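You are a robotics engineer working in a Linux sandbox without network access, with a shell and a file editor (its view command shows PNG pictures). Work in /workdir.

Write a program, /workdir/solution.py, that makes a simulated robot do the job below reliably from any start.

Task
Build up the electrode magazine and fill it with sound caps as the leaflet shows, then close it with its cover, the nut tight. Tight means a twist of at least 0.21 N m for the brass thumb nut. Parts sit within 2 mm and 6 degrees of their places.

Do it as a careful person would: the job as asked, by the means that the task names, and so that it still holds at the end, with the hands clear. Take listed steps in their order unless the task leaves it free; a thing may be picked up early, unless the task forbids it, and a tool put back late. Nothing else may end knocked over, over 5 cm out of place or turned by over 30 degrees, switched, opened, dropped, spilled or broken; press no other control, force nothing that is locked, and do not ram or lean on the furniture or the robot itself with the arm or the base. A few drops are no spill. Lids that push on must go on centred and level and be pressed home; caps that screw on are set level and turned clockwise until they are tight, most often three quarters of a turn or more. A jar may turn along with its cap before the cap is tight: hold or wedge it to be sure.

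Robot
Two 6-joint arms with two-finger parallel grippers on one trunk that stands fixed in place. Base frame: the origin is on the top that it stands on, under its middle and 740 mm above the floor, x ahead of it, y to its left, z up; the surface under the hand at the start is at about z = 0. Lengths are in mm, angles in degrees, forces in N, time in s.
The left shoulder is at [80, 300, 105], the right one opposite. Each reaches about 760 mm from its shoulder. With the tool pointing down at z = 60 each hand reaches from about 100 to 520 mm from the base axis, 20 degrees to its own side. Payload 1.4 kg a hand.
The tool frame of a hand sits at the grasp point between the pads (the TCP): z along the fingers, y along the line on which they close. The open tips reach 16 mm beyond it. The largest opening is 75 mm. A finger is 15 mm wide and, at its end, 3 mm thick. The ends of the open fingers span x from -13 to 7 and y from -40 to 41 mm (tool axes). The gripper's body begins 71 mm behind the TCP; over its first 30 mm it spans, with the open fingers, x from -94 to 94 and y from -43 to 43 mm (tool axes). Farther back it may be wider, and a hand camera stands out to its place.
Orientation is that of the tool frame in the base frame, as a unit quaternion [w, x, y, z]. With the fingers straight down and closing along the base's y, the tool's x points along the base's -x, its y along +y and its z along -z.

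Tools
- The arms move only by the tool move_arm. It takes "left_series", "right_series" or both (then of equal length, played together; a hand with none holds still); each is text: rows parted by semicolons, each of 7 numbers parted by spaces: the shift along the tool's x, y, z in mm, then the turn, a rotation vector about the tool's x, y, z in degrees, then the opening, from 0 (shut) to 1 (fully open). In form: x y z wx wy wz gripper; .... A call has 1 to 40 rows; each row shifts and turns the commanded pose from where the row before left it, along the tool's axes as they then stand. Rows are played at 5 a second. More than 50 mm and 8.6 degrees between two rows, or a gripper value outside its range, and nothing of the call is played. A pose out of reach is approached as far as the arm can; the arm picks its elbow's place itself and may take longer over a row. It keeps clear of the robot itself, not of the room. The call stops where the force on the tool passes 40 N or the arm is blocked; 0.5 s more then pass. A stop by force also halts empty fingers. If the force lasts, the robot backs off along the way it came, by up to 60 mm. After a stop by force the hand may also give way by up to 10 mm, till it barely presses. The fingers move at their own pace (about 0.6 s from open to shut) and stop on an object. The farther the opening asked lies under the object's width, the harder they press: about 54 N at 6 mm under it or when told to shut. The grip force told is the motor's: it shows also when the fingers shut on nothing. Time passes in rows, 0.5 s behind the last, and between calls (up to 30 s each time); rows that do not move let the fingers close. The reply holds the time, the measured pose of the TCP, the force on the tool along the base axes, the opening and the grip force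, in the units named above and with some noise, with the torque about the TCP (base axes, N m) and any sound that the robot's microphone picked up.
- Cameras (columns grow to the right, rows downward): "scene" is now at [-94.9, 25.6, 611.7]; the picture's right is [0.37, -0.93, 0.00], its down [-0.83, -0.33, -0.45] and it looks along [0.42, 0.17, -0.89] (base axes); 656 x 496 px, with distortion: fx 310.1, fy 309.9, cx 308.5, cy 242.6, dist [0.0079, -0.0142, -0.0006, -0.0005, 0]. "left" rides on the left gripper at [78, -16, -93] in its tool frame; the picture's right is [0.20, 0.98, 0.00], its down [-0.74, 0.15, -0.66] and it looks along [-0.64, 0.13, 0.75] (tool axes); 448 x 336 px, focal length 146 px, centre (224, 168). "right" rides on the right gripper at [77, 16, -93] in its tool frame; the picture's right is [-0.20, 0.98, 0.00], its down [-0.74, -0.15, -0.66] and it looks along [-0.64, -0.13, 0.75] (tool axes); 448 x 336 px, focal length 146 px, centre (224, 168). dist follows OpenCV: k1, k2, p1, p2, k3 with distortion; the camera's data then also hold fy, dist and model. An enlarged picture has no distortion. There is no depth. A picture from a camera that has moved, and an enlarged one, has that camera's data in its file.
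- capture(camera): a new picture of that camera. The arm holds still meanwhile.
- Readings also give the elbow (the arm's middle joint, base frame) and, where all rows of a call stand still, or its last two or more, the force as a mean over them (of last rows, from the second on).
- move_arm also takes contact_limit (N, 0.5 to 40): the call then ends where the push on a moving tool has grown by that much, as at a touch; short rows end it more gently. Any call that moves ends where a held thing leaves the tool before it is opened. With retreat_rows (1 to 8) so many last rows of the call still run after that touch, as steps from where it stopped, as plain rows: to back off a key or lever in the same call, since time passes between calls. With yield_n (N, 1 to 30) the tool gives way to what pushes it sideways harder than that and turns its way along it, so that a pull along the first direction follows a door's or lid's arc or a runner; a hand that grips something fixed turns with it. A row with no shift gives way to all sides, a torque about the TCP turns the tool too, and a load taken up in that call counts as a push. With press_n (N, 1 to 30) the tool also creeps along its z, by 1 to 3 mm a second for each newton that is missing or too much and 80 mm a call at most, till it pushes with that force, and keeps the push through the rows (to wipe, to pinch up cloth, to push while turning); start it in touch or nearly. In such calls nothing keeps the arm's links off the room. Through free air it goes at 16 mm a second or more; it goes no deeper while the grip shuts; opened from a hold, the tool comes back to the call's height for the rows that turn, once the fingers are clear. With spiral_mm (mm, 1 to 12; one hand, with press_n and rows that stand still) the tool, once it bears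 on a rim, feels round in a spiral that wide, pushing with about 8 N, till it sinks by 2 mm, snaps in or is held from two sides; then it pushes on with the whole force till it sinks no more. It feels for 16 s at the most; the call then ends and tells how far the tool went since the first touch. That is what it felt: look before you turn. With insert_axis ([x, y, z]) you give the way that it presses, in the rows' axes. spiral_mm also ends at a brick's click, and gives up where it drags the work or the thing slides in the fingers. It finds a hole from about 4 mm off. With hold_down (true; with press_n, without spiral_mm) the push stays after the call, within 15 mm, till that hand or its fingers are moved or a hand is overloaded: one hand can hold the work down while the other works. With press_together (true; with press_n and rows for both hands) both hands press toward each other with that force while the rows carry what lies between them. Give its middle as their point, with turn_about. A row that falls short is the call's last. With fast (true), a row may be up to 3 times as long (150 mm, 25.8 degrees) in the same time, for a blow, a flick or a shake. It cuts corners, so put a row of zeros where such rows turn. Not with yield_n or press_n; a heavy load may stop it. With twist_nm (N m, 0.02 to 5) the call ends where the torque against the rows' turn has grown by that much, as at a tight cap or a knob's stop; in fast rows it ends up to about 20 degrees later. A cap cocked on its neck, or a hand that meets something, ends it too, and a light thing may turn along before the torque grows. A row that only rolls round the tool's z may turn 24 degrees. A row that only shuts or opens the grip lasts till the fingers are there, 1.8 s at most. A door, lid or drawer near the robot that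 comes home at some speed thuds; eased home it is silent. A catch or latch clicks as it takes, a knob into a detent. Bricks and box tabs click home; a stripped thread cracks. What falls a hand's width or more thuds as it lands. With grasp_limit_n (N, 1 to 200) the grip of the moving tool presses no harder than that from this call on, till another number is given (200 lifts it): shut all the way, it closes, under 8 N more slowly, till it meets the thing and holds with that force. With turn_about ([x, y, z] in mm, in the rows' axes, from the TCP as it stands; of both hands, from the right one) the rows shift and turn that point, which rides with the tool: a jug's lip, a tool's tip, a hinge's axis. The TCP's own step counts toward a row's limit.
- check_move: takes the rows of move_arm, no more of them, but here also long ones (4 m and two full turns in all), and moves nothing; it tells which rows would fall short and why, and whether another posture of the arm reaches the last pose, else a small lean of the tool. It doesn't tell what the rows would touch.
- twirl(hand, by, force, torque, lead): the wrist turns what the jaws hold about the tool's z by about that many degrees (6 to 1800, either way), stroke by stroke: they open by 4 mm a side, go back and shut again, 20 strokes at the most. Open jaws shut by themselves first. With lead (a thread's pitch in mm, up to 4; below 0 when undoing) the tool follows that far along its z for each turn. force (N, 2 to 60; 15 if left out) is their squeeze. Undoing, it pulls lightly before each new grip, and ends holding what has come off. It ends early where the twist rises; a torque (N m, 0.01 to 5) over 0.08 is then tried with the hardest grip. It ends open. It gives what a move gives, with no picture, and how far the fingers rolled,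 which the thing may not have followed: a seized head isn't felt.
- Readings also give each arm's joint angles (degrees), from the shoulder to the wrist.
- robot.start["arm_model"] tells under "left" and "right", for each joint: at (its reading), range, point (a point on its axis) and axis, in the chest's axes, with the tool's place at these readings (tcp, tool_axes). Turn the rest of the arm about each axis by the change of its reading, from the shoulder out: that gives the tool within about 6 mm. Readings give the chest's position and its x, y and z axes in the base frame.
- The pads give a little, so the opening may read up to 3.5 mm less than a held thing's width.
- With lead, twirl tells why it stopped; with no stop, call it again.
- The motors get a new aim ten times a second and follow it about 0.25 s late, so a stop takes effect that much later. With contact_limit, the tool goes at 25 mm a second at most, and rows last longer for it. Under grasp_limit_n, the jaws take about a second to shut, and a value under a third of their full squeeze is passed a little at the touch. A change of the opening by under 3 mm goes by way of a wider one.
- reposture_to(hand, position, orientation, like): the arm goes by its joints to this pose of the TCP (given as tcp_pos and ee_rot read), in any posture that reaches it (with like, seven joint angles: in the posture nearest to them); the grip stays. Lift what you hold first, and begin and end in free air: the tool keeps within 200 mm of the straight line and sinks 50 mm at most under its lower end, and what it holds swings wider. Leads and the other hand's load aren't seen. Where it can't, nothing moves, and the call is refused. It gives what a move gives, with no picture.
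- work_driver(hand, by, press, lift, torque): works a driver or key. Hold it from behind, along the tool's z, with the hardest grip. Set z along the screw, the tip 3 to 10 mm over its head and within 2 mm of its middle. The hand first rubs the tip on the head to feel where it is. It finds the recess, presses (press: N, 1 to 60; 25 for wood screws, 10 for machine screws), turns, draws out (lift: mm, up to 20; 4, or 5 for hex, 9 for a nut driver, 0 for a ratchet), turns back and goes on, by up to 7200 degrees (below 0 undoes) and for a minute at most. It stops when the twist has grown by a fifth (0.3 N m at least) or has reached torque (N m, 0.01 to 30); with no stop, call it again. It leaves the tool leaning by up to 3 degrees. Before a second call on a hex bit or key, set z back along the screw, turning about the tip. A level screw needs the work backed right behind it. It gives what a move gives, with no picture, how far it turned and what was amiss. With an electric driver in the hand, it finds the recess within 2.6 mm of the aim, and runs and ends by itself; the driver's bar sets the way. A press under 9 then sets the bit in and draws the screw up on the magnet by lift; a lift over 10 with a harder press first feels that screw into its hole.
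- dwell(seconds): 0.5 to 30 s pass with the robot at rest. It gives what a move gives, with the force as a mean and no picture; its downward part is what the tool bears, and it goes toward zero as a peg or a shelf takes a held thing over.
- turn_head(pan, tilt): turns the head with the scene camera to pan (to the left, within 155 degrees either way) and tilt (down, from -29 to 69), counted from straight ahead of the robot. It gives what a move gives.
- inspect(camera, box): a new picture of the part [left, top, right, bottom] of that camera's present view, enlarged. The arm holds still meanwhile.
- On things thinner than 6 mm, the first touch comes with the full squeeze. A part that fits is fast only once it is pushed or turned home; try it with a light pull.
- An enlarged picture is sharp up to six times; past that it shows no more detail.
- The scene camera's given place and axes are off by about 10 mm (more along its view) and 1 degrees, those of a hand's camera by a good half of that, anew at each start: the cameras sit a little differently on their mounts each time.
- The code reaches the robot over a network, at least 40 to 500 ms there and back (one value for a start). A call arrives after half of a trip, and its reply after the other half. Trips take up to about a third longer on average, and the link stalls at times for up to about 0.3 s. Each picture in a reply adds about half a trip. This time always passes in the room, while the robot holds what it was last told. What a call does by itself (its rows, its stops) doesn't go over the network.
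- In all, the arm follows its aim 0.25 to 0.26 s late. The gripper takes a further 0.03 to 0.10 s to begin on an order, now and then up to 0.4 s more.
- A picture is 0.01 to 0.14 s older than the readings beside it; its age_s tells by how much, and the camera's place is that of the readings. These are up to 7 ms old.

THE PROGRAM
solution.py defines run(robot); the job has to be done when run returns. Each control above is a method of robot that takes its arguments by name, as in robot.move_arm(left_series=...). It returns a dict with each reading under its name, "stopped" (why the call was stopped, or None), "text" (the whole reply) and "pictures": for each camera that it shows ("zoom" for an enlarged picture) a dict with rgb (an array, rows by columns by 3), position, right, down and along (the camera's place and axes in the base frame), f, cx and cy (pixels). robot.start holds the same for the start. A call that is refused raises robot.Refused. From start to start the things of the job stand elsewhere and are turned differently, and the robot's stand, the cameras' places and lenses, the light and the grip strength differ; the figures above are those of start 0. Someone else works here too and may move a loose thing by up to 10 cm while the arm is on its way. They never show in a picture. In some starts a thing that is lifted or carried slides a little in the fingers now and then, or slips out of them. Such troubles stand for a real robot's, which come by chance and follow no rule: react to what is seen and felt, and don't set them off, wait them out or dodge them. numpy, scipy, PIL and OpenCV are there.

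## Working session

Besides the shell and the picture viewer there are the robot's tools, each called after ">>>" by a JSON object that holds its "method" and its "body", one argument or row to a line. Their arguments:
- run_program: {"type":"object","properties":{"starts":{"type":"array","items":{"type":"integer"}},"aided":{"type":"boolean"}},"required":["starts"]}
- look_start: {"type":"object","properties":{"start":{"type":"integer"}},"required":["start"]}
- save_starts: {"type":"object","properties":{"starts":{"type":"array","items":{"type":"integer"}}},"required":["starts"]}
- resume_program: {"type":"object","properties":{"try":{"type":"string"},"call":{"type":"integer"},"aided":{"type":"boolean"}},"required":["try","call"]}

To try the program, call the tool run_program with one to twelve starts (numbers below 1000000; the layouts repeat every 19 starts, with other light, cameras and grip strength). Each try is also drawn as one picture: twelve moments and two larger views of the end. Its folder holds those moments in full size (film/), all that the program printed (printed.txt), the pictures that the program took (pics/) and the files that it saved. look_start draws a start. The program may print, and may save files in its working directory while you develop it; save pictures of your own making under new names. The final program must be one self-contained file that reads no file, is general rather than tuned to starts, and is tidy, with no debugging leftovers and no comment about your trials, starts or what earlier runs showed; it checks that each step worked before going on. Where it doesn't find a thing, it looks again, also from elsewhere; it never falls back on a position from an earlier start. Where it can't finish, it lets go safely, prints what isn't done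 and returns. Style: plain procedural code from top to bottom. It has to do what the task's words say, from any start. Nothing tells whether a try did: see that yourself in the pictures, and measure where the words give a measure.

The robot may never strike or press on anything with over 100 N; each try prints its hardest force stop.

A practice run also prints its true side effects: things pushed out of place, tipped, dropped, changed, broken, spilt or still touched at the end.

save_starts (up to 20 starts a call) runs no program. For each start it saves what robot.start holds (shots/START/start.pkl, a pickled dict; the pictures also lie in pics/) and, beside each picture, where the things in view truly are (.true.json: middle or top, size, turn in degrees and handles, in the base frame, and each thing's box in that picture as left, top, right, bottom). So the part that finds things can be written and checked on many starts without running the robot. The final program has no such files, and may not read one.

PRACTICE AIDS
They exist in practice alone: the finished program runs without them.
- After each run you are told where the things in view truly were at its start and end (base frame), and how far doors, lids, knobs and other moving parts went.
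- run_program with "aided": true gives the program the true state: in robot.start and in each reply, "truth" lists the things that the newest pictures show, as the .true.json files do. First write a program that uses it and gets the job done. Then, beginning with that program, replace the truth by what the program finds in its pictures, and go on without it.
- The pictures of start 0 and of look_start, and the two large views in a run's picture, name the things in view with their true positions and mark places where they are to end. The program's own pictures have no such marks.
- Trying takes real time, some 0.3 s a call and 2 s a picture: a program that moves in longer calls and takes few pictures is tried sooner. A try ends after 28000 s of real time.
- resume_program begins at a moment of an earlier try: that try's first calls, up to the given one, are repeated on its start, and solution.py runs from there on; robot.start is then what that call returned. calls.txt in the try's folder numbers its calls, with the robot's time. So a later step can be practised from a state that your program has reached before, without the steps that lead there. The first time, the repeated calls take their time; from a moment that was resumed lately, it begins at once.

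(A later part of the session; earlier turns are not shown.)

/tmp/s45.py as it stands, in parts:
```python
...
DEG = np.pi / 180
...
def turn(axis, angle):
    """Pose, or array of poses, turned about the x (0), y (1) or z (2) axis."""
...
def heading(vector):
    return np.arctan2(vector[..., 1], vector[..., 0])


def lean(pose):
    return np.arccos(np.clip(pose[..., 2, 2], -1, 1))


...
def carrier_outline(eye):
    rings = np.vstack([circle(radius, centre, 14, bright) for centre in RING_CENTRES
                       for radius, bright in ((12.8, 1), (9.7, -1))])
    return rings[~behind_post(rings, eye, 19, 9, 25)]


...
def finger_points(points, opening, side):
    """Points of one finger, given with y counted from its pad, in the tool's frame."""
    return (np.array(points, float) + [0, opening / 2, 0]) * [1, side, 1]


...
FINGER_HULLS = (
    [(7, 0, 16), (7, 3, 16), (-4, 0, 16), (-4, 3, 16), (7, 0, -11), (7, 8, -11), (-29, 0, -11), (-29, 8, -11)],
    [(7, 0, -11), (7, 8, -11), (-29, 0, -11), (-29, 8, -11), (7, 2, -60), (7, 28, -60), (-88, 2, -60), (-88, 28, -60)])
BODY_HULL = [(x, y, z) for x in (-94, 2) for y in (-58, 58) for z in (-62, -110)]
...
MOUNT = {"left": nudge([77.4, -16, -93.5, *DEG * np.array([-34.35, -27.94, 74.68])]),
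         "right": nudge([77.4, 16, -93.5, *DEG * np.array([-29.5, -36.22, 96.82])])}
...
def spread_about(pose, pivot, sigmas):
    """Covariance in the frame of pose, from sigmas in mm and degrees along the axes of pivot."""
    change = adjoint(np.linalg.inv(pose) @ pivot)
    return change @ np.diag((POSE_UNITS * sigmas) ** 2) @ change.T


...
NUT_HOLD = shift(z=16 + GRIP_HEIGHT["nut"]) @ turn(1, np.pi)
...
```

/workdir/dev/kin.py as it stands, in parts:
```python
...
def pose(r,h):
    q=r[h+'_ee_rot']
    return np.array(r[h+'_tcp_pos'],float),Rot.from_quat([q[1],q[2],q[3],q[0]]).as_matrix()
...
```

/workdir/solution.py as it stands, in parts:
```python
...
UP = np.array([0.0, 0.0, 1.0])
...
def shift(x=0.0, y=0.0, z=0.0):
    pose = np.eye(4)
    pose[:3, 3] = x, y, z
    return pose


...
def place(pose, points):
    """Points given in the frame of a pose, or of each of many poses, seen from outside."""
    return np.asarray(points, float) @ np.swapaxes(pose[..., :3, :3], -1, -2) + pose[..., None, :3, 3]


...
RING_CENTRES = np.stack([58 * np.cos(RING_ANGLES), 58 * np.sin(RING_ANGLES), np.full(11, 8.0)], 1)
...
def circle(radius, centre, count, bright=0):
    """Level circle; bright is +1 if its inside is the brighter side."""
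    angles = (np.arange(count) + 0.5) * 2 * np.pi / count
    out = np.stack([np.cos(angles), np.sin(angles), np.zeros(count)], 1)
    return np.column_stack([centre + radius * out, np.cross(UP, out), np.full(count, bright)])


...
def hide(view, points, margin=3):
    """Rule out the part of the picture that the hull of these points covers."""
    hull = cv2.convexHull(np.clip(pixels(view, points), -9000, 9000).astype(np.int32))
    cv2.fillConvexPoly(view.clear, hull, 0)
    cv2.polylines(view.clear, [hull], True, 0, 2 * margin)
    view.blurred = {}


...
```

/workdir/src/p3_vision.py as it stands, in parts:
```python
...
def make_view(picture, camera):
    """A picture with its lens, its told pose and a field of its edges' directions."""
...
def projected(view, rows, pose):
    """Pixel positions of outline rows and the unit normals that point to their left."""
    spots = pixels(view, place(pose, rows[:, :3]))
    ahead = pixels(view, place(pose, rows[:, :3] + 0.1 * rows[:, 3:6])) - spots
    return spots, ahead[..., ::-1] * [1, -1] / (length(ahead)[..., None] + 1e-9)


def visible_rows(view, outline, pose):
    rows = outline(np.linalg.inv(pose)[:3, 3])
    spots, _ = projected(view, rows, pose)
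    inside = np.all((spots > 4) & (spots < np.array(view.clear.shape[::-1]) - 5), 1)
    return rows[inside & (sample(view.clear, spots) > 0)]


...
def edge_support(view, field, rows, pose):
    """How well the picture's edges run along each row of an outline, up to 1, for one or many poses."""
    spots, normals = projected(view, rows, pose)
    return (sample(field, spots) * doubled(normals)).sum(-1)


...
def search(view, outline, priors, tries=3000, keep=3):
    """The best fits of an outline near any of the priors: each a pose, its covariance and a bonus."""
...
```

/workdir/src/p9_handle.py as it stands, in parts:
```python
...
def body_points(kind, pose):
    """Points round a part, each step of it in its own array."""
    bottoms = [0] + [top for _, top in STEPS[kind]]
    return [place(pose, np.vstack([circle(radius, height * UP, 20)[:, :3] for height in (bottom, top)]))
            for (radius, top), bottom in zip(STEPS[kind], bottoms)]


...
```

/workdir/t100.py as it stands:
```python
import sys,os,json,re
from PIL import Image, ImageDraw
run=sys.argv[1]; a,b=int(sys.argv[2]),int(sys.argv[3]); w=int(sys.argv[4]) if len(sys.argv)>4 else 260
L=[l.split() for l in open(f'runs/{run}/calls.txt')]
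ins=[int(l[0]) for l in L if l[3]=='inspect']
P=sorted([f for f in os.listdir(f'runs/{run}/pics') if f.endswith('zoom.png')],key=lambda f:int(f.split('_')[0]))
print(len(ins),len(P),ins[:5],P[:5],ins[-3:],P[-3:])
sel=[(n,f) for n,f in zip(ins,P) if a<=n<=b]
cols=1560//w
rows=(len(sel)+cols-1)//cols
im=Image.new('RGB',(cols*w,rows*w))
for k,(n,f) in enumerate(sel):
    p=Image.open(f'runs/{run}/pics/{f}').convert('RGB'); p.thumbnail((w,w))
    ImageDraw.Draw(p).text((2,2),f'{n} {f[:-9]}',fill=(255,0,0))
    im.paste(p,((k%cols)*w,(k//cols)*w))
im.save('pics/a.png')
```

```bash
cd /workdir && sed -n 160,622p solution.py; sed -n 1495,1522p solution.py; cat dev/nutonly.py
```

```text
    "burnt": [(8, 0), (8, 14), (9, 15), (9, 19)],
    "nut": [(9.4, 0), (10, 0.6), (10, 6), (15.3, 6), (15.8, 6.5), (15.8, 17.5), (15.3, 18)],
}
RING_KINDS = ("red", "copper", "copper", "silver", "copper", "silver", "silver", "copper", "copper",
              "silver", "copper")
RING_ANGLES = np.arange(11) * 2 * np.pi / 11
RING_CENTRES = np.stack([58 * np.cos(RING_ANGLES), 58 * np.sin(RING_ANGLES), np.full(11, 8.0)], 1)
PLATE_CORNERS = np.array([[-88.0, -95, 0], [88, -95, 0], [88, 95, 0], [-88, 95, 0]])
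LABEL = np.array([[78.15, -55.25, 8], [87.3, -55.25, 8], [87.3, 55.25, 8], [78.15, 55.25, 8]])
DISH_FLOOR, DISH_RIM, SPINDLE_TOP = 24.0, 30.5, 76.5
SPINDLE = [(6, DISH_FLOOR), (6, 62), (4, 65), (4, 75.5), (3.2, SPINDLE_TOP)]
PIN = [(3.8, DISH_FLOOR), (3.8, 34), (2.85, 35.4)]


def circle(radius, centre, count, bright=0):
    """Level circle; bright is +1 if its inside is the brighter side."""
    angles = (np.arange(count) + 0.5) * 2 * np.pi / count
    out = np.stack([np.cos(angles), np.sin(angles), np.zeros(count)], 1)
    return np.column_stack([centre + radius * out, np.cross(UP, out), np.full(count, bright)])


def segment(start, end, count, bright=0):
    start, end = np.asarray(start, float), np.asarray(end, float)
    points = start + (np.arange(count)[:, None] + 0.5) / count * (end - start)
    return np.column_stack([points, np.tile([*(end - start) / length(end - start), bright], (count, 1))])


def turned_outline(profile, eye, centre=(0.0, 0.0, 0.0), spacing=1.2):
    """Silhouette of a turned body, given by (radius, height) pairs, as seen from eye."""
    eye = eye - centre
    corners = np.array([(0, profile[0][1]), *profile, (0, profile[-1][1])], float)
    slopes = np.diff(corners, axis=0)
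    offsets = slopes[:, 1] * corners[:-1, 0] + slopes[:, 0] * (eye[2] - corners[:-1, 1])
    rows = []
    for index, (radius, height) in enumerate(corners[1:-1]):
        rim = circle(radius, height * UP, max(12, int(2 * np.pi * radius / spacing)))
        facing = np.outer(rim[:, :2] @ eye[:2] / radius, slopes[index:index + 2, 1]) > offsets[index:index + 2]
        if slopes[index, 0] * slopes[index + 1, 1] > slopes[index, 1] * slopes[index + 1, 0]:
            rows.append(rim[facing[:, 0] != facing[:, 1]])
    for low, high, slope, offset in zip(corners, corners[1:], slopes, offsets):
        span = slope[1] * length(eye[:2])
        if abs(offset) < span and length(slope) > 1.6:
            for angle in heading(eye) + np.arccos(offset / span) * np.array([-1, 1]):
                ends = [(r * np.cos(angle), r * np.sin(angle), z) for r, z in (low, high)]
                rows.append(segment(*ends, max(1, int(length(slope) / spacing))))
    rows = np.vstack(rows)
    for radius, height in profile:
        rows = rows[~behind_disc(rows, eye, radius - 0.3, height)]
    rows[:, :3] += centre
    return rows


def behind_disc(rows, eye, radius, height, centre=(0.0, 0.0)):
    """Which points a level disc hides from eye."""
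    share = (height - rows[:, 2]) / (eye[2] - rows[:, 2] + 1e-9)
    crossing = rows[:, :2] + share[:, None] * (eye[:2] - rows[:, :2])
    return (share > 1e-6) & (share < 1) & (length(crossing - centre) < radius)


def behind_post(rows, eye, radius, bottom, top, centre=(0.0, 0.0)):
    return np.any([behind_disc(rows, eye, radius, height, centre) for height in np.linspace(bottom, top, 6)], 0)


def housing_outline(eye, empty=True):
    rows = [circle(7, np.array([u, v, 8.8]), 14, 1) for u in (-73.25, 73.25) for v in (-80.25, 80.25)]
    core = PLATE_CORNERS - 1.3 * np.sign(PLATE_CORNERS)
    for start, end in zip(core, np.roll(core, -1, 0)):
        side = (start + end) / 2
        lift = UP * (1.3 if (eye - side) @ side > 0 else 6.2)
        bulge = np.cross(eye - side - lift, end - start)
        lift = lift + 1.3 * bulge / length(bulge) * np.sign(bulge @ side)
        rows.append(segment(start + lift, end + lift, 26, -1)[1:-1])
    rows += [segment(LABEL[i], LABEL[(i + 1) % 4], count, 1) for i, count in enumerate((3, 12, 3, 12))]
    rows = np.vstack(rows)
    rim = circle(77, DISH_RIM * UP, 70, 1)
    rows = [rows[~behind_post(rows, eye, 77.5, 9, DISH_RIM)], rim[rim[:, :2] @ eye[:2] < 77 ** 2]]
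    if empty:
        rows += [turned_outline(SPINDLE, eye, spacing=3), turned_outline(PIN, eye, np.array([32.1, 0, 0]), 2)]
    return np.vstack(rows)


def carrier_outline(eye):
    rings = np.vstack([circle(radius, centre, 14, bright) for centre in RING_CENTRES
                       for radius, bright in ((12.8, 1), (9.7, -1))])
    return rings[~behind_post(rings, eye, 19, 9, 25)]


def cover_outline(eye):
    rim = np.vstack([circle(74, 0, 90), circle(74, 3 * UP, 90)])
    rim = rim[(rim[:, :2] @ eye[:2] > 74 ** 2) == (rim[:, 2] == 0)]
    return np.vstack([rim[~behind_post(rim, eye, 17, 3, 16)], circle(6.5, 16 * UP, 30, -1), circle(15.6, 16 * UP, 30)])


def outline_of(kind, eye):
    if kind not in PROFILES:
        return {"housing": housing_outline, "carrier": carrier_outline, "cover": cover_outline}[kind](eye)
    rows = [turned_outline(PROFILES[kind], eye)]
    if kind != "nut" and eye[2] < -0.2 * length(eye):
        radius = PROFILES[kind][0][0] + 0.3
        base = circle(radius, 0, 40)
        rows.append(base[base[:, :2] @ eye[:2] > 0.3 * radius * length(eye[:2])])
    if kind == "nut" and abs(eye[2] - 9) > 0.15 * length(eye):
        rows.append(circle(4.4, 18 * UP * (eye[2] > 9), 30, -1))
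    if kind == "silver" and eye[2] > 0.6 * length(eye):
        rows.append(circle(2.6, 23 * UP, 28))
    return np.vstack(rows)


def finger_points(points, opening, side):
    """Points of one finger, given with y counted from its pad, in the tool's frame."""
    return (np.array(points, float) + [0, opening / 2, 0]) * [1, side, 1]


def open_fingers_outline(opening):
    chain = [(-46.7, 2.2, -30), (-16.2, 0, 2.4), (-3.7, 0, 16), (7, 0, 16), (7, 2.9, 16), (6.8, 7.7, -11),
             (6.7, 22, -45)]
    return np.vstack([segment(*finger_points(chain[i:i + 2], opening, side), count)
                      for side in (-1, 1) for i, count in enumerate((6, 8, 5, 4, 14, 8))])


FINGER_HULLS = (
    [(7, 0, 16), (7, 3, 16), (-4, 0, 16), (-4, 3, 16), (7, 0, -11), (7, 8, -11), (-29, 0, -11), (-29, 8, -11)],
    [(7, 0, -11), (7, 8, -11), (-29, 0, -11), (-29, 8, -11), (7, 2, -60), (7, 28, -60), (-88, 2, -60), (-88, 28, -60)])
BODY_HULL = [(x, y, z) for x in (-94, 2) for y in (-58, 58) for z in (-62, -110)]


# ---------------------------------------------------------------------------------------------
# Fitting outlines to pictures. Poses here are those of a thing in the camera's frame.
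# ---------------------------------------------------------------------------------------------

def make_view(picture, camera):
    """A picture with its lens, its told pose and a field of its edges' directions."""
    axes = np.stack([picture["right"], picture["down"], picture["along"]], 1)
    told = shift(*picture["position"])
    told[:3, :3] = Rotation.from_matrix(axes).as_matrix()
    image = cv2.GaussianBlur(np.asarray(picture["rgb"], np.float32), (0, 0), 0.9)
    across, down = (cv2.Sobel(image, -1, *order, scale=1 / 8) for order in ((1, 0), (0, 1)))
    xx, yy, xy = (cv2.GaussianBlur((a * b).sum(2), (0, 0), 0.8)
                  for a, b in ((across, across), (down, down), (across, down)))
    grain = float(np.percentile(xx + yy, 35))
    field = np.dstack([xx - yy, 2 * xy]) / (cv2.dilate(xx + yy, np.ones((3, 3))) + 6 * grain + 4)[..., None]
    return SimpleNamespace(camera=camera, told=told, image=image, field=field, grain=np.sqrt(grain),
                           focal=picture["f"], centre=np.array([picture["cx"], picture["cy"]]),
                           clear=np.ones(image.shape[:2], np.uint8), blurred={})


def pixels(view, points):
    return view.centre + view.focal * points[..., :2] / np.maximum(points[..., 2:], 1.0)


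def sample(image, spots):
    """Values of an image at pixel positions of any shape; 0 outside of it."""
    flat = spots.reshape(-1, 2).astype(np.float32)
    padded = np.pad(flat, ((0, -len(flat) % 1000), (0, 0))).reshape(-1, 1000, 2)
    values = cv2.remap(image, padded, None, cv2.INTER_LINEAR).reshape((-1,) + image.shape[2:])
    return values[:len(flat)].reshape(spots.shape[:-1] + image.shape[2:])


def hide(view, points, margin=3):
    """Rule out the part of the picture that the hull of these points covers."""
    hull = cv2.convexHull(np.clip(pixels(view, points), -9000, 9000).astype(np.int32))
    cv2.fillConvexPoly(view.clear, hull, 0)
    cv2.polylines(view.clear, [hull], True, 0, 2 * margin)
    view.blurred = {}


def projected(view, rows, pose):
    """Pixel positions of outline rows and the unit normals that point to their left."""
    spots = pixels(view, place(pose, rows[:, :3]))
    ahead = pixels(view, place(pose, rows[:, :3] + 0.1 * rows[:, 3:6])) - spots
    return spots, ahead[..., ::-1] * [1, -1] / (length(ahead)[..., None] + 1e-9)


def visible_rows(view, outline, pose):
    rows = outline(np.linalg.inv(pose)[:3, 3])
    spots, _ = projected(view, rows, pose)
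    inside = np.all((spots > 4) & (spots < np.array(view.clear.shape[::-1]) - 5), 1)
    return rows[inside & (sample(view.clear, spots) > 0)]


def doubled(normals):
    """Unit vectors with their angles doubled, which makes opposite directions alike."""
    return np.stack([normals[..., 0] ** 2 - normals[..., 1] ** 2, 2 * normals[..., 0] * normals[..., 1]], -1)


def edge_support(view, field, rows, pose):
    """How well the picture's edges run along each row of an outline, up to 1, for one or many poses."""
    spots, normals = projected(view, rows, pose)
    return (sample(field, spots) * doubled(normals)).sum(-1)


def nearest_edges(view, spots, normals, bright, reach):
    """Offset along each normal to the best edge within reach, and that edge's steepness."""
    offsets = np.arange(-reach - 1, reach + 1.01, 0.5)
    line = spots[:, None] + offsets[:, None] * normals[:, None]
    along = normals[:, None, ::-1] * [1.5, -1.5]
    colours = sum(sample(view.image, line + side * along) for side in (-1, 0, 1)) / 3
    rise = colours[:, 2:] - colours[:, :-2]
    peak = colours.max(2)
    steep = np.where(bright[:, None] == 0, length(rise), bright[:, None] * (peak[:, 2:] - peak[:, :-2]))
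    offsets = offsets[1:-1]
    crest = (steep[:, 1:-1] >= steep[:, :-2]) & (steep[:, 1:-1] > steep[:, 2:])
    worth = np.minimum(steep, 8 * view.grain + 0.3 * steep) / (1 + 2 * (offsets / reach) ** 2)
    best = np.argmax(worth[:, 1:-1] * crest, 1) + 1
    before, top, after = (steep[np.arange(len(spots)), best + k] for k in (-1, 0, 1))
    fine = 0.25 * (before - after) / np.minimum(before - 2 * top + after, -1e-6)
    return offsets[best] + np.clip(fine, -0.5, 0.5), top * crest.any(1)


def refine(view, outline, pose, prior, spread, reach):
    """Pull an outline onto the nearby edges, held by a prior pose with the covariance spread."""
    stiffness = np.linalg.inv(spread)
    for reach in np.maximum(reach * np.array([1, 0.7, 0.45, 0.25, 0]), 2.0):
        rows = visible_rows(view, outline, pose)
        if len(rows) < 10:
            return None
        spots, normals = projected(view, rows, pose)
        offsets, steep = nearest_edges(view, spots, normals, rows[:, 6], reach)
        edges = spots + offsets[:, None] * normals
        trust = np.clip(steep / (3 * view.grain + 1) - 0.5, 0, 1) * min(1.0, 40 / len(rows))
        for _ in range(3):
            points = place(pose, rows[:, :3])
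            misses = ((edges - pixels(view, points)) * normals).sum(1)
            scale = view.focal / points[:, 2]
            pull = scale[:, None] * np.column_stack([normals, -(normals * points[:, :2]).sum(1) / points[:, 2]])
            pull = pull @ pose[:3, :3]
            slopes = np.hstack([pull, np.cross(rows[:, :3], pull)])
            noise = 0.3 ** 2 + (0.12 * scale) ** 2
            weights = trust / noise / (1 + misses ** 2 / (noise + (0.2 * reach) ** 2)) ** 2
            firmness = stiffness + slopes.T @ (weights[:, None] * slopes)
            pose = pose @ nudge(np.linalg.solve(firmness, slopes.T @ (weights * misses)
                                                - stiffness @ step_between(prior, pose)))
    step = step_between(prior, pose)
    support = edge_support(view, view.field, rows, pose) * (steep > 0) / (1 + (misses ** 2 / (noise + 0.9)) ** 2)
    return SimpleNamespace(pose=pose, prior=prior, spread=np.linalg.inv(firmness), count=len(rows),
                           support=support.mean(), surprise=step @ stiffness @ step)


def search(view, outline, priors, tries=3000, keep=3):
    """The best fits of an outline near any of the priors: each a pose, its covariance and a bonus."""
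    random = np.random.default_rng(0)
    starts = []
    for prior, spread, bonus in priors:
        rows = visible_rows(view, outline, prior)
        if len(rows) < 10:
            continue
        rows = rows[np.linspace(0, len(rows) - 1, min(len(rows), 70)).astype(int)]
        root = np.linalg.cholesky(spread)
        steps = np.vstack([np.zeros(6), random.normal(0, 1.3, (tries, 6))])
        scatter = pixels(view, place(prior @ nudge(steps[:50] @ root.T), rows[:, :3])).std(0).mean()
        for share in (1, 0.15):
            blur = int(np.clip(scatter * np.sqrt(share * 25 / tries), 1, 8))
            if blur not in view.blurred:
                view.blurred[blur] = cv2.GaussianBlur(view.field * view.clear[..., None], (0, 0), blur)
            poses = prior @ nudge(steps @ root.T)
            scores = edge_support(view, view.blurred[blur], rows, poses).mean(1) * np.exp(-0.008 * (steps ** 2).sum(1))
            best = np.argsort(-scores)
            if share == 1:
                steps = np.repeat(steps[best[:tries // 100]], 50, 0)
                steps[np.arange(len(steps)) % 50 > 0] += random.normal(0, 0.2, (len(steps) // 50 * 49, 6))
        taken = []
        for index in best[:200]:
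            spots = pixels(view, place(poses[index], rows[:, :3]))
            if len(taken) < keep and all(length(spots - other).mean() > 4 * blur + 2 for other in taken):
                taken.append(spots)
                starts.append((scores[index] * blur ** 0.7 + bonus, bonus, poses[index], prior, spread, 3.0 * blur + 2))
    fits = []
    for _, bonus, *start in sorted(starts, key=lambda start: -start[0])[:2 * keep + len(priors) // 6]:
        fit = refine(view, outline, *start)
        if fit:
            fit.worth = fit.support + bonus - 0.004 * fit.surprise
            fits.append(fit)
    return sorted(fits, key=lambda fit: -fit.worth)


# ---------------------------------------------------------------------------------------------
# What is truly where: a Kalman filter over the errors of arms and cameras and the fixed places
# ---------------------------------------------------------------------------------------------

MOUNT = {"left": nudge([77.4, -16, -93.5, *DEG * np.array([-34.35, -27.94, 74.68])]),
         "right": nudge([77.4, 16, -93.5, *DEG * np.array([-29.5, -36.22, 96.82])])}
BACKLASH = DEG * np.array([0.12, 0.06, 0.02, 0.07, 0.11, 0.08])
POSE_UNITS = np.array([1, 1, 1, DEG, DEG, DEG])
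ARM_ERRORS = {"base": POSE_UNITS * [15, 15, 10, 0.9, 0.9, 2], "zero": DEG * np.array([0.1, 1.8, 1.8, 3, 2, 1.8]),
              "sag": DEG * np.array([0.01, 0.06, 0.1, 0.3, 0.4, 0.01]),
              "wobble": DEG * np.array([0.08, 0.08, 0.1, 0.15, 0.12, 0.12]),
              "mount": POSE_UNITS * [3.5, 3.5, 3.5, 0.5, 0.5, 0.5]}
ERRORS = {"scene": POSE_UNITS * [8, 8, 14, 1, 1, 1], "head": POSE_UNITS * [0.7, 0.7, 0.7, 0.1, 0.1, 0.1],
          "view": POSE_UNITS * [0.1, 0.1, 0.1, 0.04, 0.04, 0.04], "housing": np.ones(6), "carrier": np.ones(6),
          **{(hand, name): sigmas for hand in SIDE for name, sigmas in ARM_ERRORS.items()}}
SLOT = {name: slice(6 * index, 6 * index + 6) for index, name in enumerate(ERRORS)}


def forget(job, name, kept=0.0, spread=None):
    """Let one block of the filter fade back toward not being known."""
    slot = SLOT[name]
    job.errors[slot] *= kept
    job.doubt[slot] *= kept
    job.doubt[:, slot] *= kept
    job.doubt[slot, slot] += (1 - kept ** 2) * (np.diag(ERRORS[name] ** 2) if spread is None else spread)


def unsettle(job, hand):
    """After a look in vain, allow that the hand is farther from where it is thought to be."""
    forget(job, (hand, "wobble"), spread=np.diag((3 * ARM_ERRORS["wobble"]) ** 2))


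def anchor(job, name):
    """Take a fixed thing's present pose as exact, so that all else is learnt relative to it."""
    slot = SLOT[name]
    job.doubt -= job.doubt[:, slot] @ np.linalg.solve(job.doubt[slot, slot] + 1e-10 * np.eye(6), job.doubt[slot])


def base_error(hand, errors):
    return shift(*SHOULDER[hand]) @ nudge(errors[SLOT[hand, "base"]]) @ shift(*-SHOULDER[hand])


def joint_errors(hand, errors, torques, play):
    return (errors[SLOT[hand, "zero"]] + errors[SLOT[hand, "sag"]] * torques + errors[SLOT[hand, "wobble"]]
            - BACKLASH * play)


def true_tool(hand, errors, q, torques, play):
    return base_error(hand, errors) @ forward(hand, q + joint_errors(hand, errors, torques, play))


def tool_pose(job, hand):
    arm = job.arms[hand]
    return true_tool(hand, job.errors, arm.q, gravity_torques(hand, arm.q), arm.play)


def rough_joints(job, hand, poses):
    """Joint readings for one or many true tool poses, good to a few millimetres."""
    q = inverse(hand, np.linalg.inv(base_error(hand, job.errors)) @ poses)
    return q - joint_errors(hand, job.errors, np.array([0, 9, 5.5, 0.7, 0, 0]), 0)


def exact_joints(job, hand, pose):
    """Joint readings at which the tool truly has this pose, coming from where the arm is."""
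    arm = job.arms[hand]
    q = inverse(hand, np.linalg.inv(base_error(hand, job.errors)) @ pose)
    q = q - joint_errors(hand, job.errors, gravity_torques(hand, q), 0)
    return q + BACKLASH * np.clip((q - arm.q + BACKLASH * arm.play) / 1e-3, -1, 1)


def camera_mount(job, hand):
    return MOUNT[hand] @ nudge(job.errors[SLOT[hand, "mount"]])


def camera_pose(view, errors):
    if view.camera == "scene":
        pose = view.told @ nudge(errors[SLOT["scene"]] + errors[SLOT["head"]])
    else:
        pose = (true_tool(view.camera, errors, view.q, view.torques, view.play) @ MOUNT[view.camera]
                @ nudge(errors[SLOT[view.camera, "mount"]]))
    return pose @ nudge(errors[SLOT["view"]])


def camera_slopes(job, view):
    """How the camera's pose changes with each error of the filter."""
    names = ["scene", "head"] if view.camera == "scene" else [(view.camera, name) for name in ARM_ERRORS]
    pose = camera_pose(view, job.errors)
    slopes = np.zeros((6, len(job.errors)))
    for name in names + ["view"]:
        for index in range(SLOT[name].start, SLOT[name].stop):
            errors = job.errors.copy()
            errors[index] += 1e-5
            slopes[:, index] = step_between(pose, camera_pose(view, errors)) / 1e-5
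    return slopes


def adjoint(pose):
    """Turns a small step in the frame of pose into the same step in the frame outside."""
    rotation = pose[:3, :3]
    return np.block([[rotation, np.cross(pose[:3, 3], rotation.T).T], [np.zeros((3, 3)), rotation]])


def spread_about(pose, pivot, sigmas):
    """Covariance in the frame of pose, from sigmas in mm and degrees along the axes of pivot."""
    change = adjoint(np.linalg.inv(pose) @ pivot)
    return change @ np.diag((POSE_UNITS * sigmas) ** 2) @ change.T


def correct(job, slopes, spread, fit):
    """Take a fit into the filter. Its prior had the covariance spread, with these slopes."""
    gain = job.doubt @ slopes.T @ np.linalg.inv(spread)
    job.errors += gain @ step_between(fit.prior, fit.pose)
    job.doubt -= gain @ (spread - fit.spread) @ gain.T
    job.doubt = (job.doubt + job.doubt.T) / 2
    for name in job.fixed:
        job.fixed[name] = job.fixed[name] @ nudge(job.errors[SLOT[name]])
        job.errors[SLOT[name]] = 0


def find(job, view, kind, guesses, least=0.5, accept=None, outline=None, tries=3000):
    """Find a thing near one of the guesses, each a true pose and its covariance, and learn from it.

    Returns the fit, with the thing's true pose as found, or None. A thing that the filter keeps
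    itself is looked for at its kept pose, and has no guesses.
    """
    to_camera = np.linalg.inv(camera_pose(view, job.errors))
    through_camera = camera_slopes(job, view)
    options = []
    for pose, spread, *bonus in guesses or [(job.fixed[kind], np.diag(1e-4 * POSE_UNITS ** 2))]:
        slopes = -adjoint(np.linalg.inv(to_camera @ pose)) @ through_camera
        if not guesses:
            slopes[:, SLOT[kind]] = np.eye(6)
        options.append((to_camera @ pose, slopes @ job.doubt @ slopes.T + spread, sum(bonus), slopes))
    outline = outline or (lambda eye: outline_of(kind, eye))
    for fit in search(view, outline, [option[:3] for option in options], tries):
        if fit.support >= least and fit.surprise < 40 and (accept is None or accept(fit)):
            _, spread, _, slopes = next(option for option in options if option[0] is fit.prior)
            correct(job, slopes, spread, fit)
            fit.found = camera_pose(view, job.errors) @ fit.pose
            return fit
    return None


def find_fingers(job, hand):
    """Learn how a hand's camera sits from the outline of its open fingers."""
    outline = open_fingers_outline(job.arms[hand].opening)
    view = snap(job, hand, place(tool_pose(job, hand), outline[:, :3]), 10)
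    prior = np.linalg.inv(camera_mount(job, hand))
    slopes = np.zeros((6, len(job.errors)))
    slopes[:, SLOT[hand, "mount"]] = -adjoint(np.linalg.inv(prior))
    spread = slopes @ job.doubt @ slopes.T + np.diag((POSE_UNITS * [0.2, 0.2, 0.2, 0.4, 0.4, 0.4]) ** 2)
    fits = search(view, lambda eye: outline, [(prior, spread, 0)])
    if not fits or fits[0].support < 0.6:
        return False
    correct(job, slopes, spread, fits[0])
    return True


def snap(job, camera, points, margin=6, most=6.0):
    """An enlarged picture that just holds these true points."""
    forget(job, "view")
    lens = job.lenses[camera]
    pose = (job.head @ nudge(job.errors[SLOT["scene"]]) if camera == "scene"
            else tool_pose(job, camera) @ camera_mount(job, camera))
    spots = np.clip(pixels(lens, place(np.linalg.inv(pose), points)), 0, lens.size)
    low, high = spots.min(0) - margin, spots.max(0) + margin
    half = lens.size * np.clip(((high - low) / lens.size).max(), 1 / most, 1) / 2
    middle = np.clip((low + high) / 2, half, lens.size - half)
    box = np.round([*middle - half, *middle + half]).astype(int).tolist()
    view = make_view(job.robot.inspect(camera=camera, box=box)["pictures"]["zoom"], camera)
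    if camera != "scene":
        arm = job.arms[camera]
        q = inverse(camera, shift(*-arm.camera_bias) @ view.told @ np.linalg.inv(MOUNT[camera]))
        if np.abs(q - arm.q).max() < 3 * DEG:
            note_joints(arm, q)
        view.q, view.torques, view.play = arm.q, gravity_torques(camera, arm.q), arm.play
    return view


def hide_gripper(job, view):
    to_camera = np.linalg.inv(camera_mount(job, view.camera))
    hide(view, place(to_camera, BODY_HULL))
    for hull in FINGER_HULLS:
        for side in (-1, 1):
            hide(view, place(to_camera, finger_points(hull, job.arms[view.camera].opening, side)))


# ---------------------------------------------------------------------------------------------
def body_points(kind, pose):
    """Points round a part, each step of it in its own array."""
    bottoms = [0] + [top for _, top in STEPS[kind]]
    return [place(pose, np.vstack([circle(radius, height * UP, 20)[:, :3] for height in (bottom, top)]))
            for (radius, top), bottom in zip(STEPS[kind], bottoms)]


def look(job, hand, points, margin=8):
    view = snap(job, hand, points, margin)
    hide_gripper(job, view)
    return view


def look_at_magazine(job, hand, tries=3000):
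    """Measure where the hand is against the housing, or against the carrier once that is in."""
    arm = job.arms[hand]
    name = "carrier" if "carrier" in job.fixed else "housing"
    extent = circle(72, 8 * UP, 16)[:, :3] if name == "carrier" else np.vstack([PLATE_CORNERS, SPINDLE_TOP * UP])
    view = look(job, hand, place(job.fixed[name], extent), 8 if arm.known else 40)
    to_camera = np.linalg.inv(camera_pose(view, job.errors))
    in_front = [(thing.kind, to_camera @ thing.pose) for thing in job.seated if thing.kind in RING_KINDS]
    for kind, pose in in_front:
        hide(view, place(pose, np.vstack([circle(STEPS[kind][0][0], z * UP, 12)[:, :3] for z in (9, 21)])), 2)
    if arm.part is not None:
        for points in body_points(arm.part.kind, arm.seen)[arm.part.kind == "cover":]:
            hide(view, points)
    return find(job, view, name, None, 0.4, tries=tries)

ORDER = {"carrier": "c", "cover": "v", "nut": "n"}
DEV.cap, DEV.wall = 700, 1100
```

```bash
cd /workdir && python t100.py 039_start109 2186 2256 390
```

```text
859 859 [6, 7, 8, 9, 10] ['008_zoom.png', '009_zoom.png', '010_zoom.png', '011_zoom.png', '012_zoom.png'] [2487, 2490, 2493] ['2565_zoom.png', '2568_zoom.png', '2571_zoom.png']
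```

View /workdir/pics/a.png

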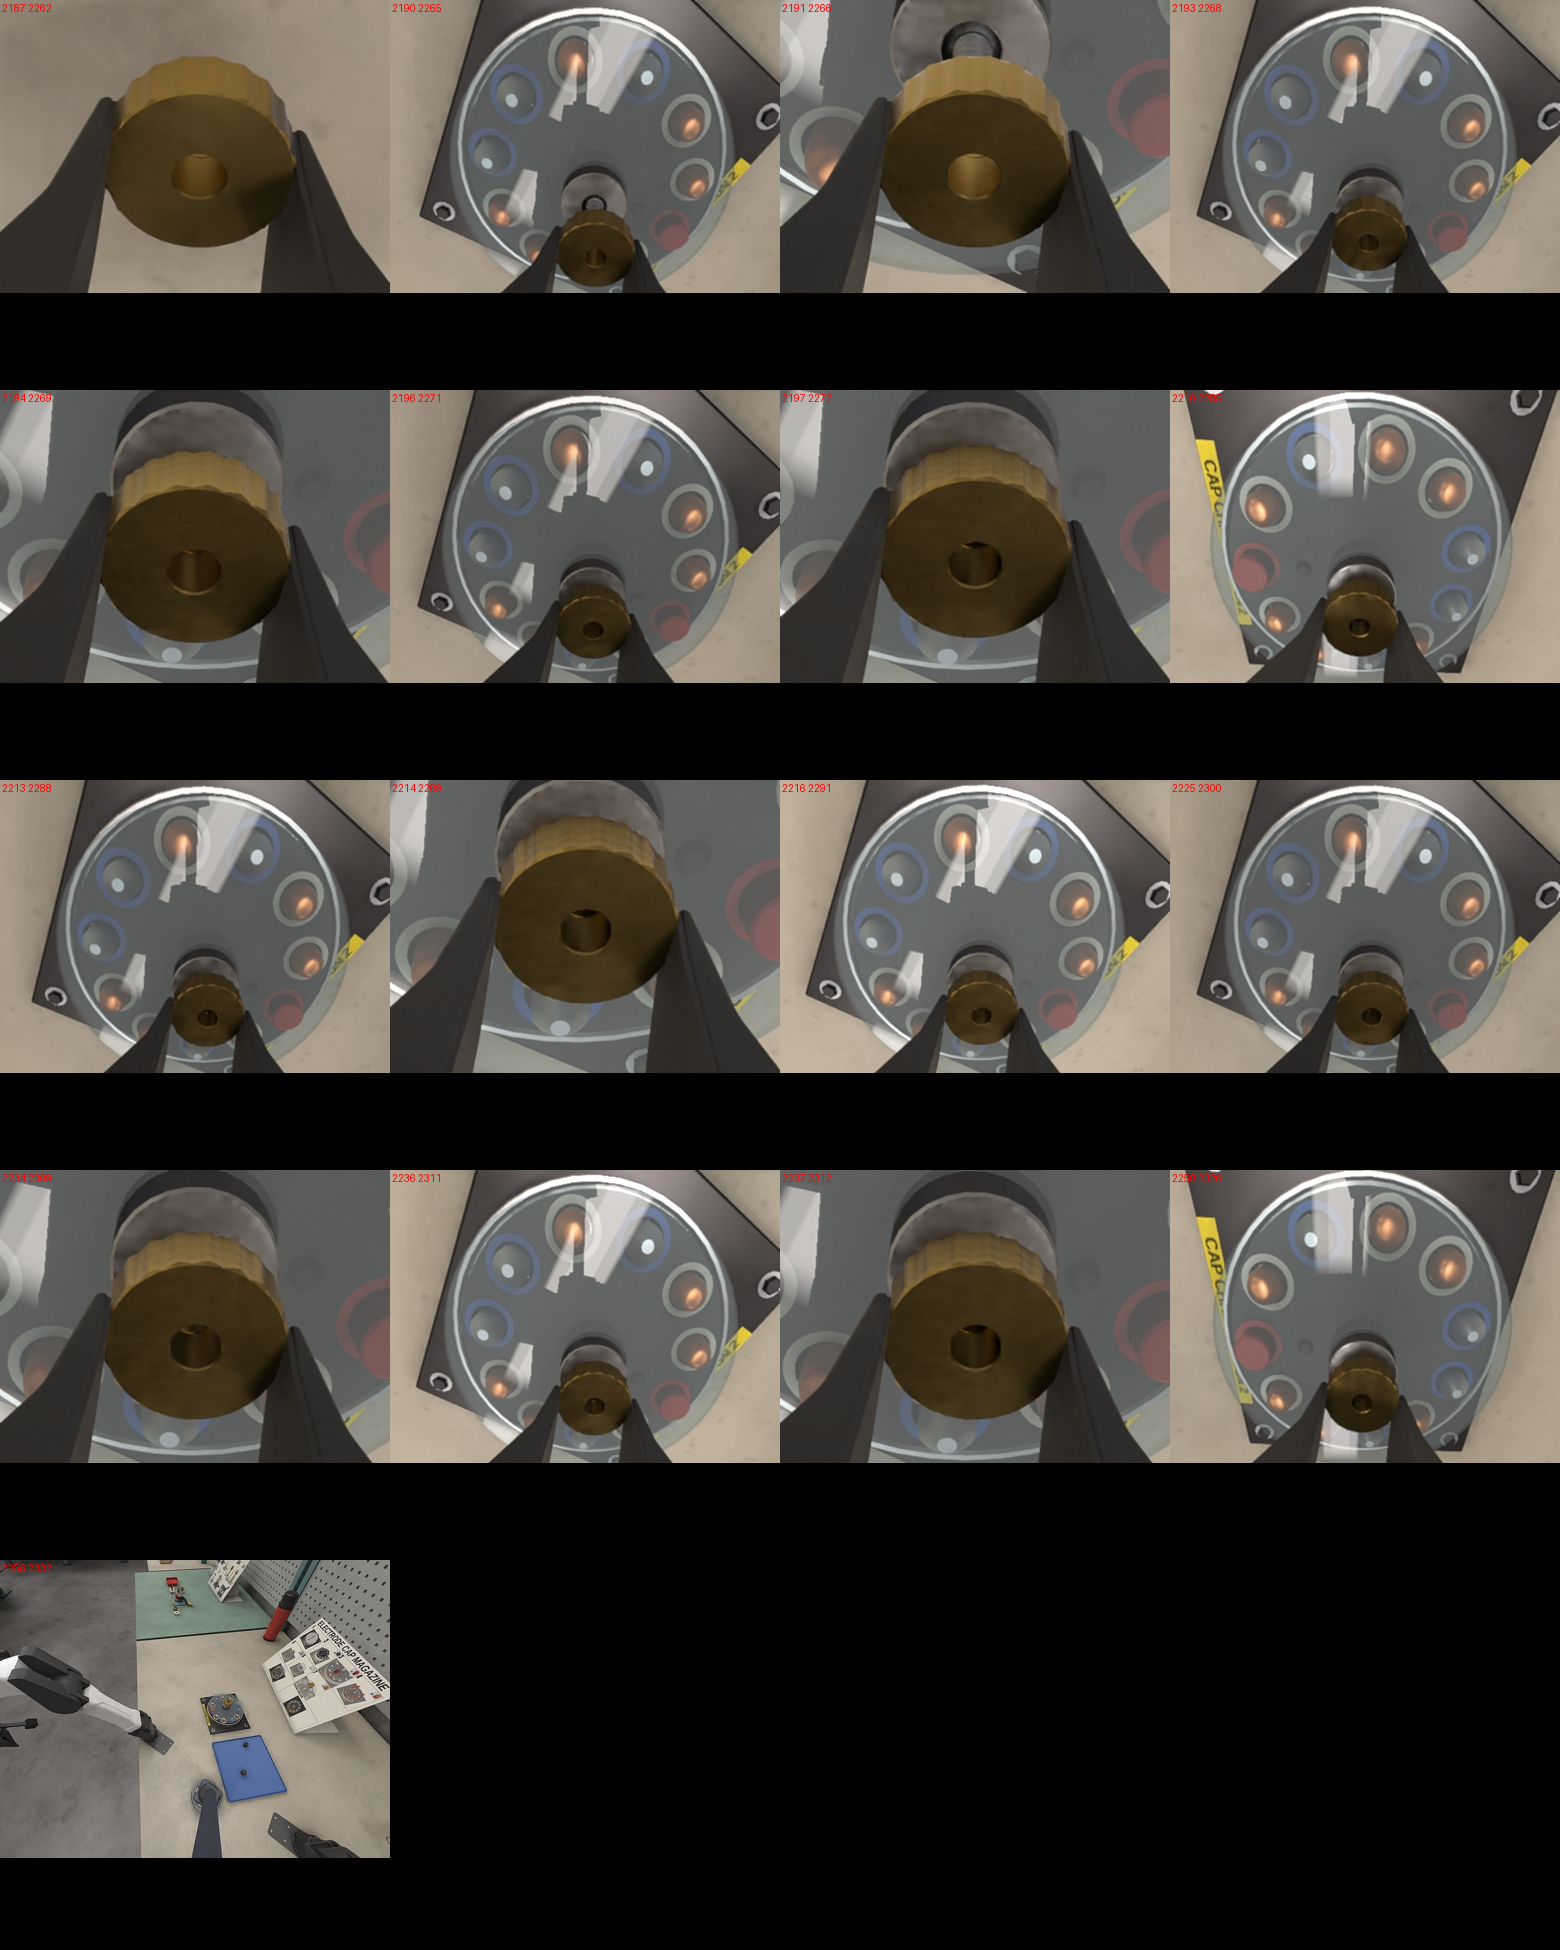

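```bash
cd /workdir && cat > t101.py <<'E'
import sys,os,json,time
import numpy as np, cv2
from PIL import Image
import solution as S
from solution import *
def load(run,f):
    d=json.load(open(f'runs/{run}/pics/{f[:-4]}.json')); d['rgb']=np.array(Image.open(f'runs/{run}/pics/{f}').convert('RGB')); return d
def pics(run):
    L=[l.split() for l in open(f'runs/{run}/calls.txt')]
    ins=[int(l[0]) for l in L if l[3]=='inspect']
    P=sorted([f for f in os.listdir(f'runs/{run}/pics') if f.endswith('zoom.png')],key=lambda f:int(f.split('_')[0]))
    return list(zip(ins,P))
def hide_all(view,pose,hand,nutpose=None):
    for c in RING_CENTRES:
        hide(view, place(pose@shift(*c[:2]), np.vstack([circle(8, z*UP,12)[:,:3] for z in (9,21)])),2)
    # tool frame from camera: zoom camera is turned against the mount
if __name__=='__main__':
    run='039_start109'
    for n,f in pics(run):
        if n in (743,746,751,755,761,764,772,781,2190,2193,2196,2210,2213,2250):
            d=load(run,f); print(n,f,d['position'],d['along'],d['f'],d['cx'],d['cy'],d['rgb'].shape)
E
python t101.py; grep -n "def find_carrier" -A14 solution.py; grep -n "def calibrate" -A16 solution.py
```

```text
743 797_zoom.png [329.1, 23.0, 202.0] [0.1151, 0.6789, -0.7251] 369.7 225.3 328.4 (336, 448, 3)
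746 800_zoom.png [327.3, 20.3, 187.4] [0.1279, 0.6647, -0.7361] 356.3 224.0 311.7 (336, 448, 3)
751 805_zoom.png [328.1, 20.9, 187.4] [0.1283, 0.6662, -0.7347] 353.7 222.8 311.8 (336, 448, 3)
755 809_zoom.png [328.3, 20.9, 188.3] [0.1302, 0.6668, -0.7338] 353.7 220.4 311.8 (336, 448, 3)
761 816_zoom.png [330.9, 21.4, 207.3] [0.1306, 0.6665, -0.734] 376.8 213.7 330.2 (336, 448, 3)
764 819_zoom.png [328.2, 19.9, 189.6] [0.1359, 0.664, -0.7353] 358.9 216.6 311.5 (336, 448, 3)
772 827_zoom.png [327.6, 20.6, 190.2] [0.1321, 0.666, -0.7342] 356.3 221.6 314.1 (336, 448, 3)
781 836_zoom.png [328.4, 20.4, 191.0] [0.1364, 0.6662, -0.7332] 358.2 215.4 313.7 (336, 448, 3)
2190 2265_zoom.png [329.5, 24.2, 199.7] [0.088, 0.6745, -0.733] 358.2 239.9 328.3 (336, 448, 3)
2193 2268_zoom.png [329.9, 25.5, 184.9] [0.1011, 0.6613, -0.7432] 343.2 232.2 309.9 (336, 448, 3)
2196 2271_zoom.png [329.9, 24.8, 181.4] [0.0949, 0.6663, -0.7397] 339.7 236.8 307.3 (336, 448, 3)
2210 2285_zoom.png [389.0, 164.3, 194.5] [-0.3986, -0.4409, -0.8042] 345.0 221.6 304.8 (336, 448, 3)
2213 2288_zoom.png [329.8, 25.5, 188.0] [0.0913, 0.6715, -0.7354] 346.9 241.8 316.1 (336, 448, 3)
2250 2326_zoom.png [389.1, 166.0, 200.4] [-0.397, -0.4517, -0.7989] 352.5 224.0 311.3 (336, 448, 3)
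1068:def find_carrier(job, view, centre, doubt):
1069-    """The carrier lying flat near a place, turned so that its x axis points at the red ring."""
1070-    def coloured(fit):
1071-        colours = ring_colours(view, fit.pose)
1072-        redness = np.log((colours[:, 0] + 5) / (colours[:, 2] + 5))
1073-        fit.red = np.argmax(redness)
1074-        blue = np.roll(redness, -fit.red) < np.median(redness) - 0.3
1075-        return np.sum(blue != (np.array(RING_KINDS) == "silver")) <= 1
1076-
1077-    poses = [shift(*centre) @ turn(2, yaw) for yaw in RING_ANGLES[1] * np.arange(3) / 3]
1078-    fit = find(job, view, "carrier", [(pose, on_the_top(pose, doubt, 4)) for pose in poses], 0.4, coloured)
1079-    return fit and fit.found @ turn(2, RING_ANGLES[fit.red])
1080-
1081-
1082-def new_thing(job, view, kind, pose, support):
1540:def calibrate(job, hand):
1541-    """Learn an arm's errors from its fingers and from views of the magazine out of unlike postures."""
1542-    arm = job.arms[hand]
1543-    q, costs = viewpoints(job, hand, job.fixed["housing"][:3, 3] + 25 * UP, (260, 210, 330))
1544-    unlike, found, fingers = np.full(len(q), 9.0), 0, False
1545-    for _ in range(min(12, len(q))):
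1546-        goal = q[np.argmax(unlike - 0.1 * costs)]
1547-        unlike = np.minimum(unlike, length((q - goal) * [2, 2, 2, 1, 1, 0.6]))
1548-        if travel(job, hand, goal, FULL_OPENING):
1549-            fingers = fingers or find_fingers(job, hand)
1550-            found += look_at_magazine(job, hand, 3000 if arm.known else 15000) is not None
1551-            arm.known = found >= 2
1552-        if found == 6:
1553-            break
1554-    return arm.known
1555-
1556-
```

```bash
cd /workdir && cat > t102.py <<'E'
from t101 import *
def prep(d,hand,pose,opening=30):
    view=make_view(d,hand)
    to_camera=np.linalg.inv(MOUNT[hand])
    hide(view, place(to_camera, BODY_HULL))
    for hull in FINGER_HULLS:
        for side in (-1,1): hide(view, place(to_camera, finger_points(hull, opening, side)))
    for points in body_points('nut', to_camera@NUT_HOLD): hide(view,points)
    if pose is not None:
        for c in RING_CENTRES:
            hide(view, place(pose@shift(*c[:2]), np.vstack([circle(8, z*UP,12)[:,:3] for z in (9,21)])),2)
    return view
def locate(d,hand,true):
    v=prep(d,hand,None)
    prior=np.linalg.inv(v.told)@true
    spread=spread_about(prior,prior,[12,12,8,3,3,4])
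    f=search(v,lambda e:np.vstack([carrier_outline(e)]),[(prior,spread,0)],15000)
    return f[0]
if __name__=='__main__':
  run='039_start109'
  true=shift(335.4,103,24)@turn(2,135*DEG)
  out=[]
  for n,f in pics(run):
    if n in (743,746,751,755,761,764,772,781,2190,2193,2196,2210,2213,2250):
        d=load(run,f); fit=locate(d,'left',true)
        v=prep(d,'left',fit.pose)
        sp=spread_about(fit.pose,fit.pose,[1,1,1,.3,.3,.3])
        g=search(v,carrier_outline,[(fit.pose,sp,0)])[0]
        w=v.told@g.pose
        print(n,round(fit.support,2),round(g.support,2),g.count,w[:3,3].round(1),round(heading(w[:3,0])/DEG,1),round(lean(w)/DEG,1),'grain',round(v.grain,2))
        im=cv2.resize(d['rgb'],None,fx=1.7,fy=1.7)
        rows=visible_rows(v,carrier_outline,g.pose); s,_=projected(v,rows,g.pose); sup=edge_support(v,v.field,rows,g.pose)
        for p,u in zip(s,sup): cv2.circle(im,tuple(((p+.5)*1.7).astype(int)),2,(0,255,0) if u>0.4 else (255,0,0),-1)
        if n in (743,746,2210,2213): out.append(im)
  Image.fromarray(np.vstack([np.hstack(out[:2]),np.hstack(out[2:])])).save('pics/a.png')
E
time python t102.py
```

```text
743 0.63 0.73 178 [341.  105.8  14.9] 137.1 3.1 grain 0.85
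746 0.62 0.74 167 [339.2 101.5  15.4] 136.7 2.7 grain 0.83
751 0.63 0.74 175 [339.  102.6  15.5] 136.8 2.9 grain 0.85
755 0.63 0.75 172 [339.5 102.9  15.5] 136.8 2.9 grain 0.85
761 0.63 0.72 175 [339.8 105.4  15.5] 137.1 3.0 grain 0.85
764 0.63 0.75 170 [339.4 101.9  15.2] 136.7 2.8 grain 0.81
772 0.62 0.74 172 [339.4 102.   15.5] 136.8 2.7 grain 0.86
781 0.63 0.75 173 [339.2 102.6  15.7] 136.8 2.9 grain 0.82
2190 0.61 0.71 176 [337.7 103.8  15.1] 136.5 3.1 grain 0.81
2193 0.64 0.76 169 [340.  103.   15.1] 136.9 2.9 grain 0.81
2196 0.63 0.76 167 [339.8 102.8  14.9] 136.8 3.0 grain 0.78
2210 0.69 0.81 170 [343.7 120.6  21.7] 136.9 2.7 grain 0.79
2213 0.63 0.74 168 [338.3 104.4  15.5] 137.1 3.2 grain 0.79
2250 0.68 0.79 173 [344.3 121.3  21.5] 136.9 2.8 grain 0.76
real	0m5.154s
user	0m6.503s
sys	0m0.298s
```

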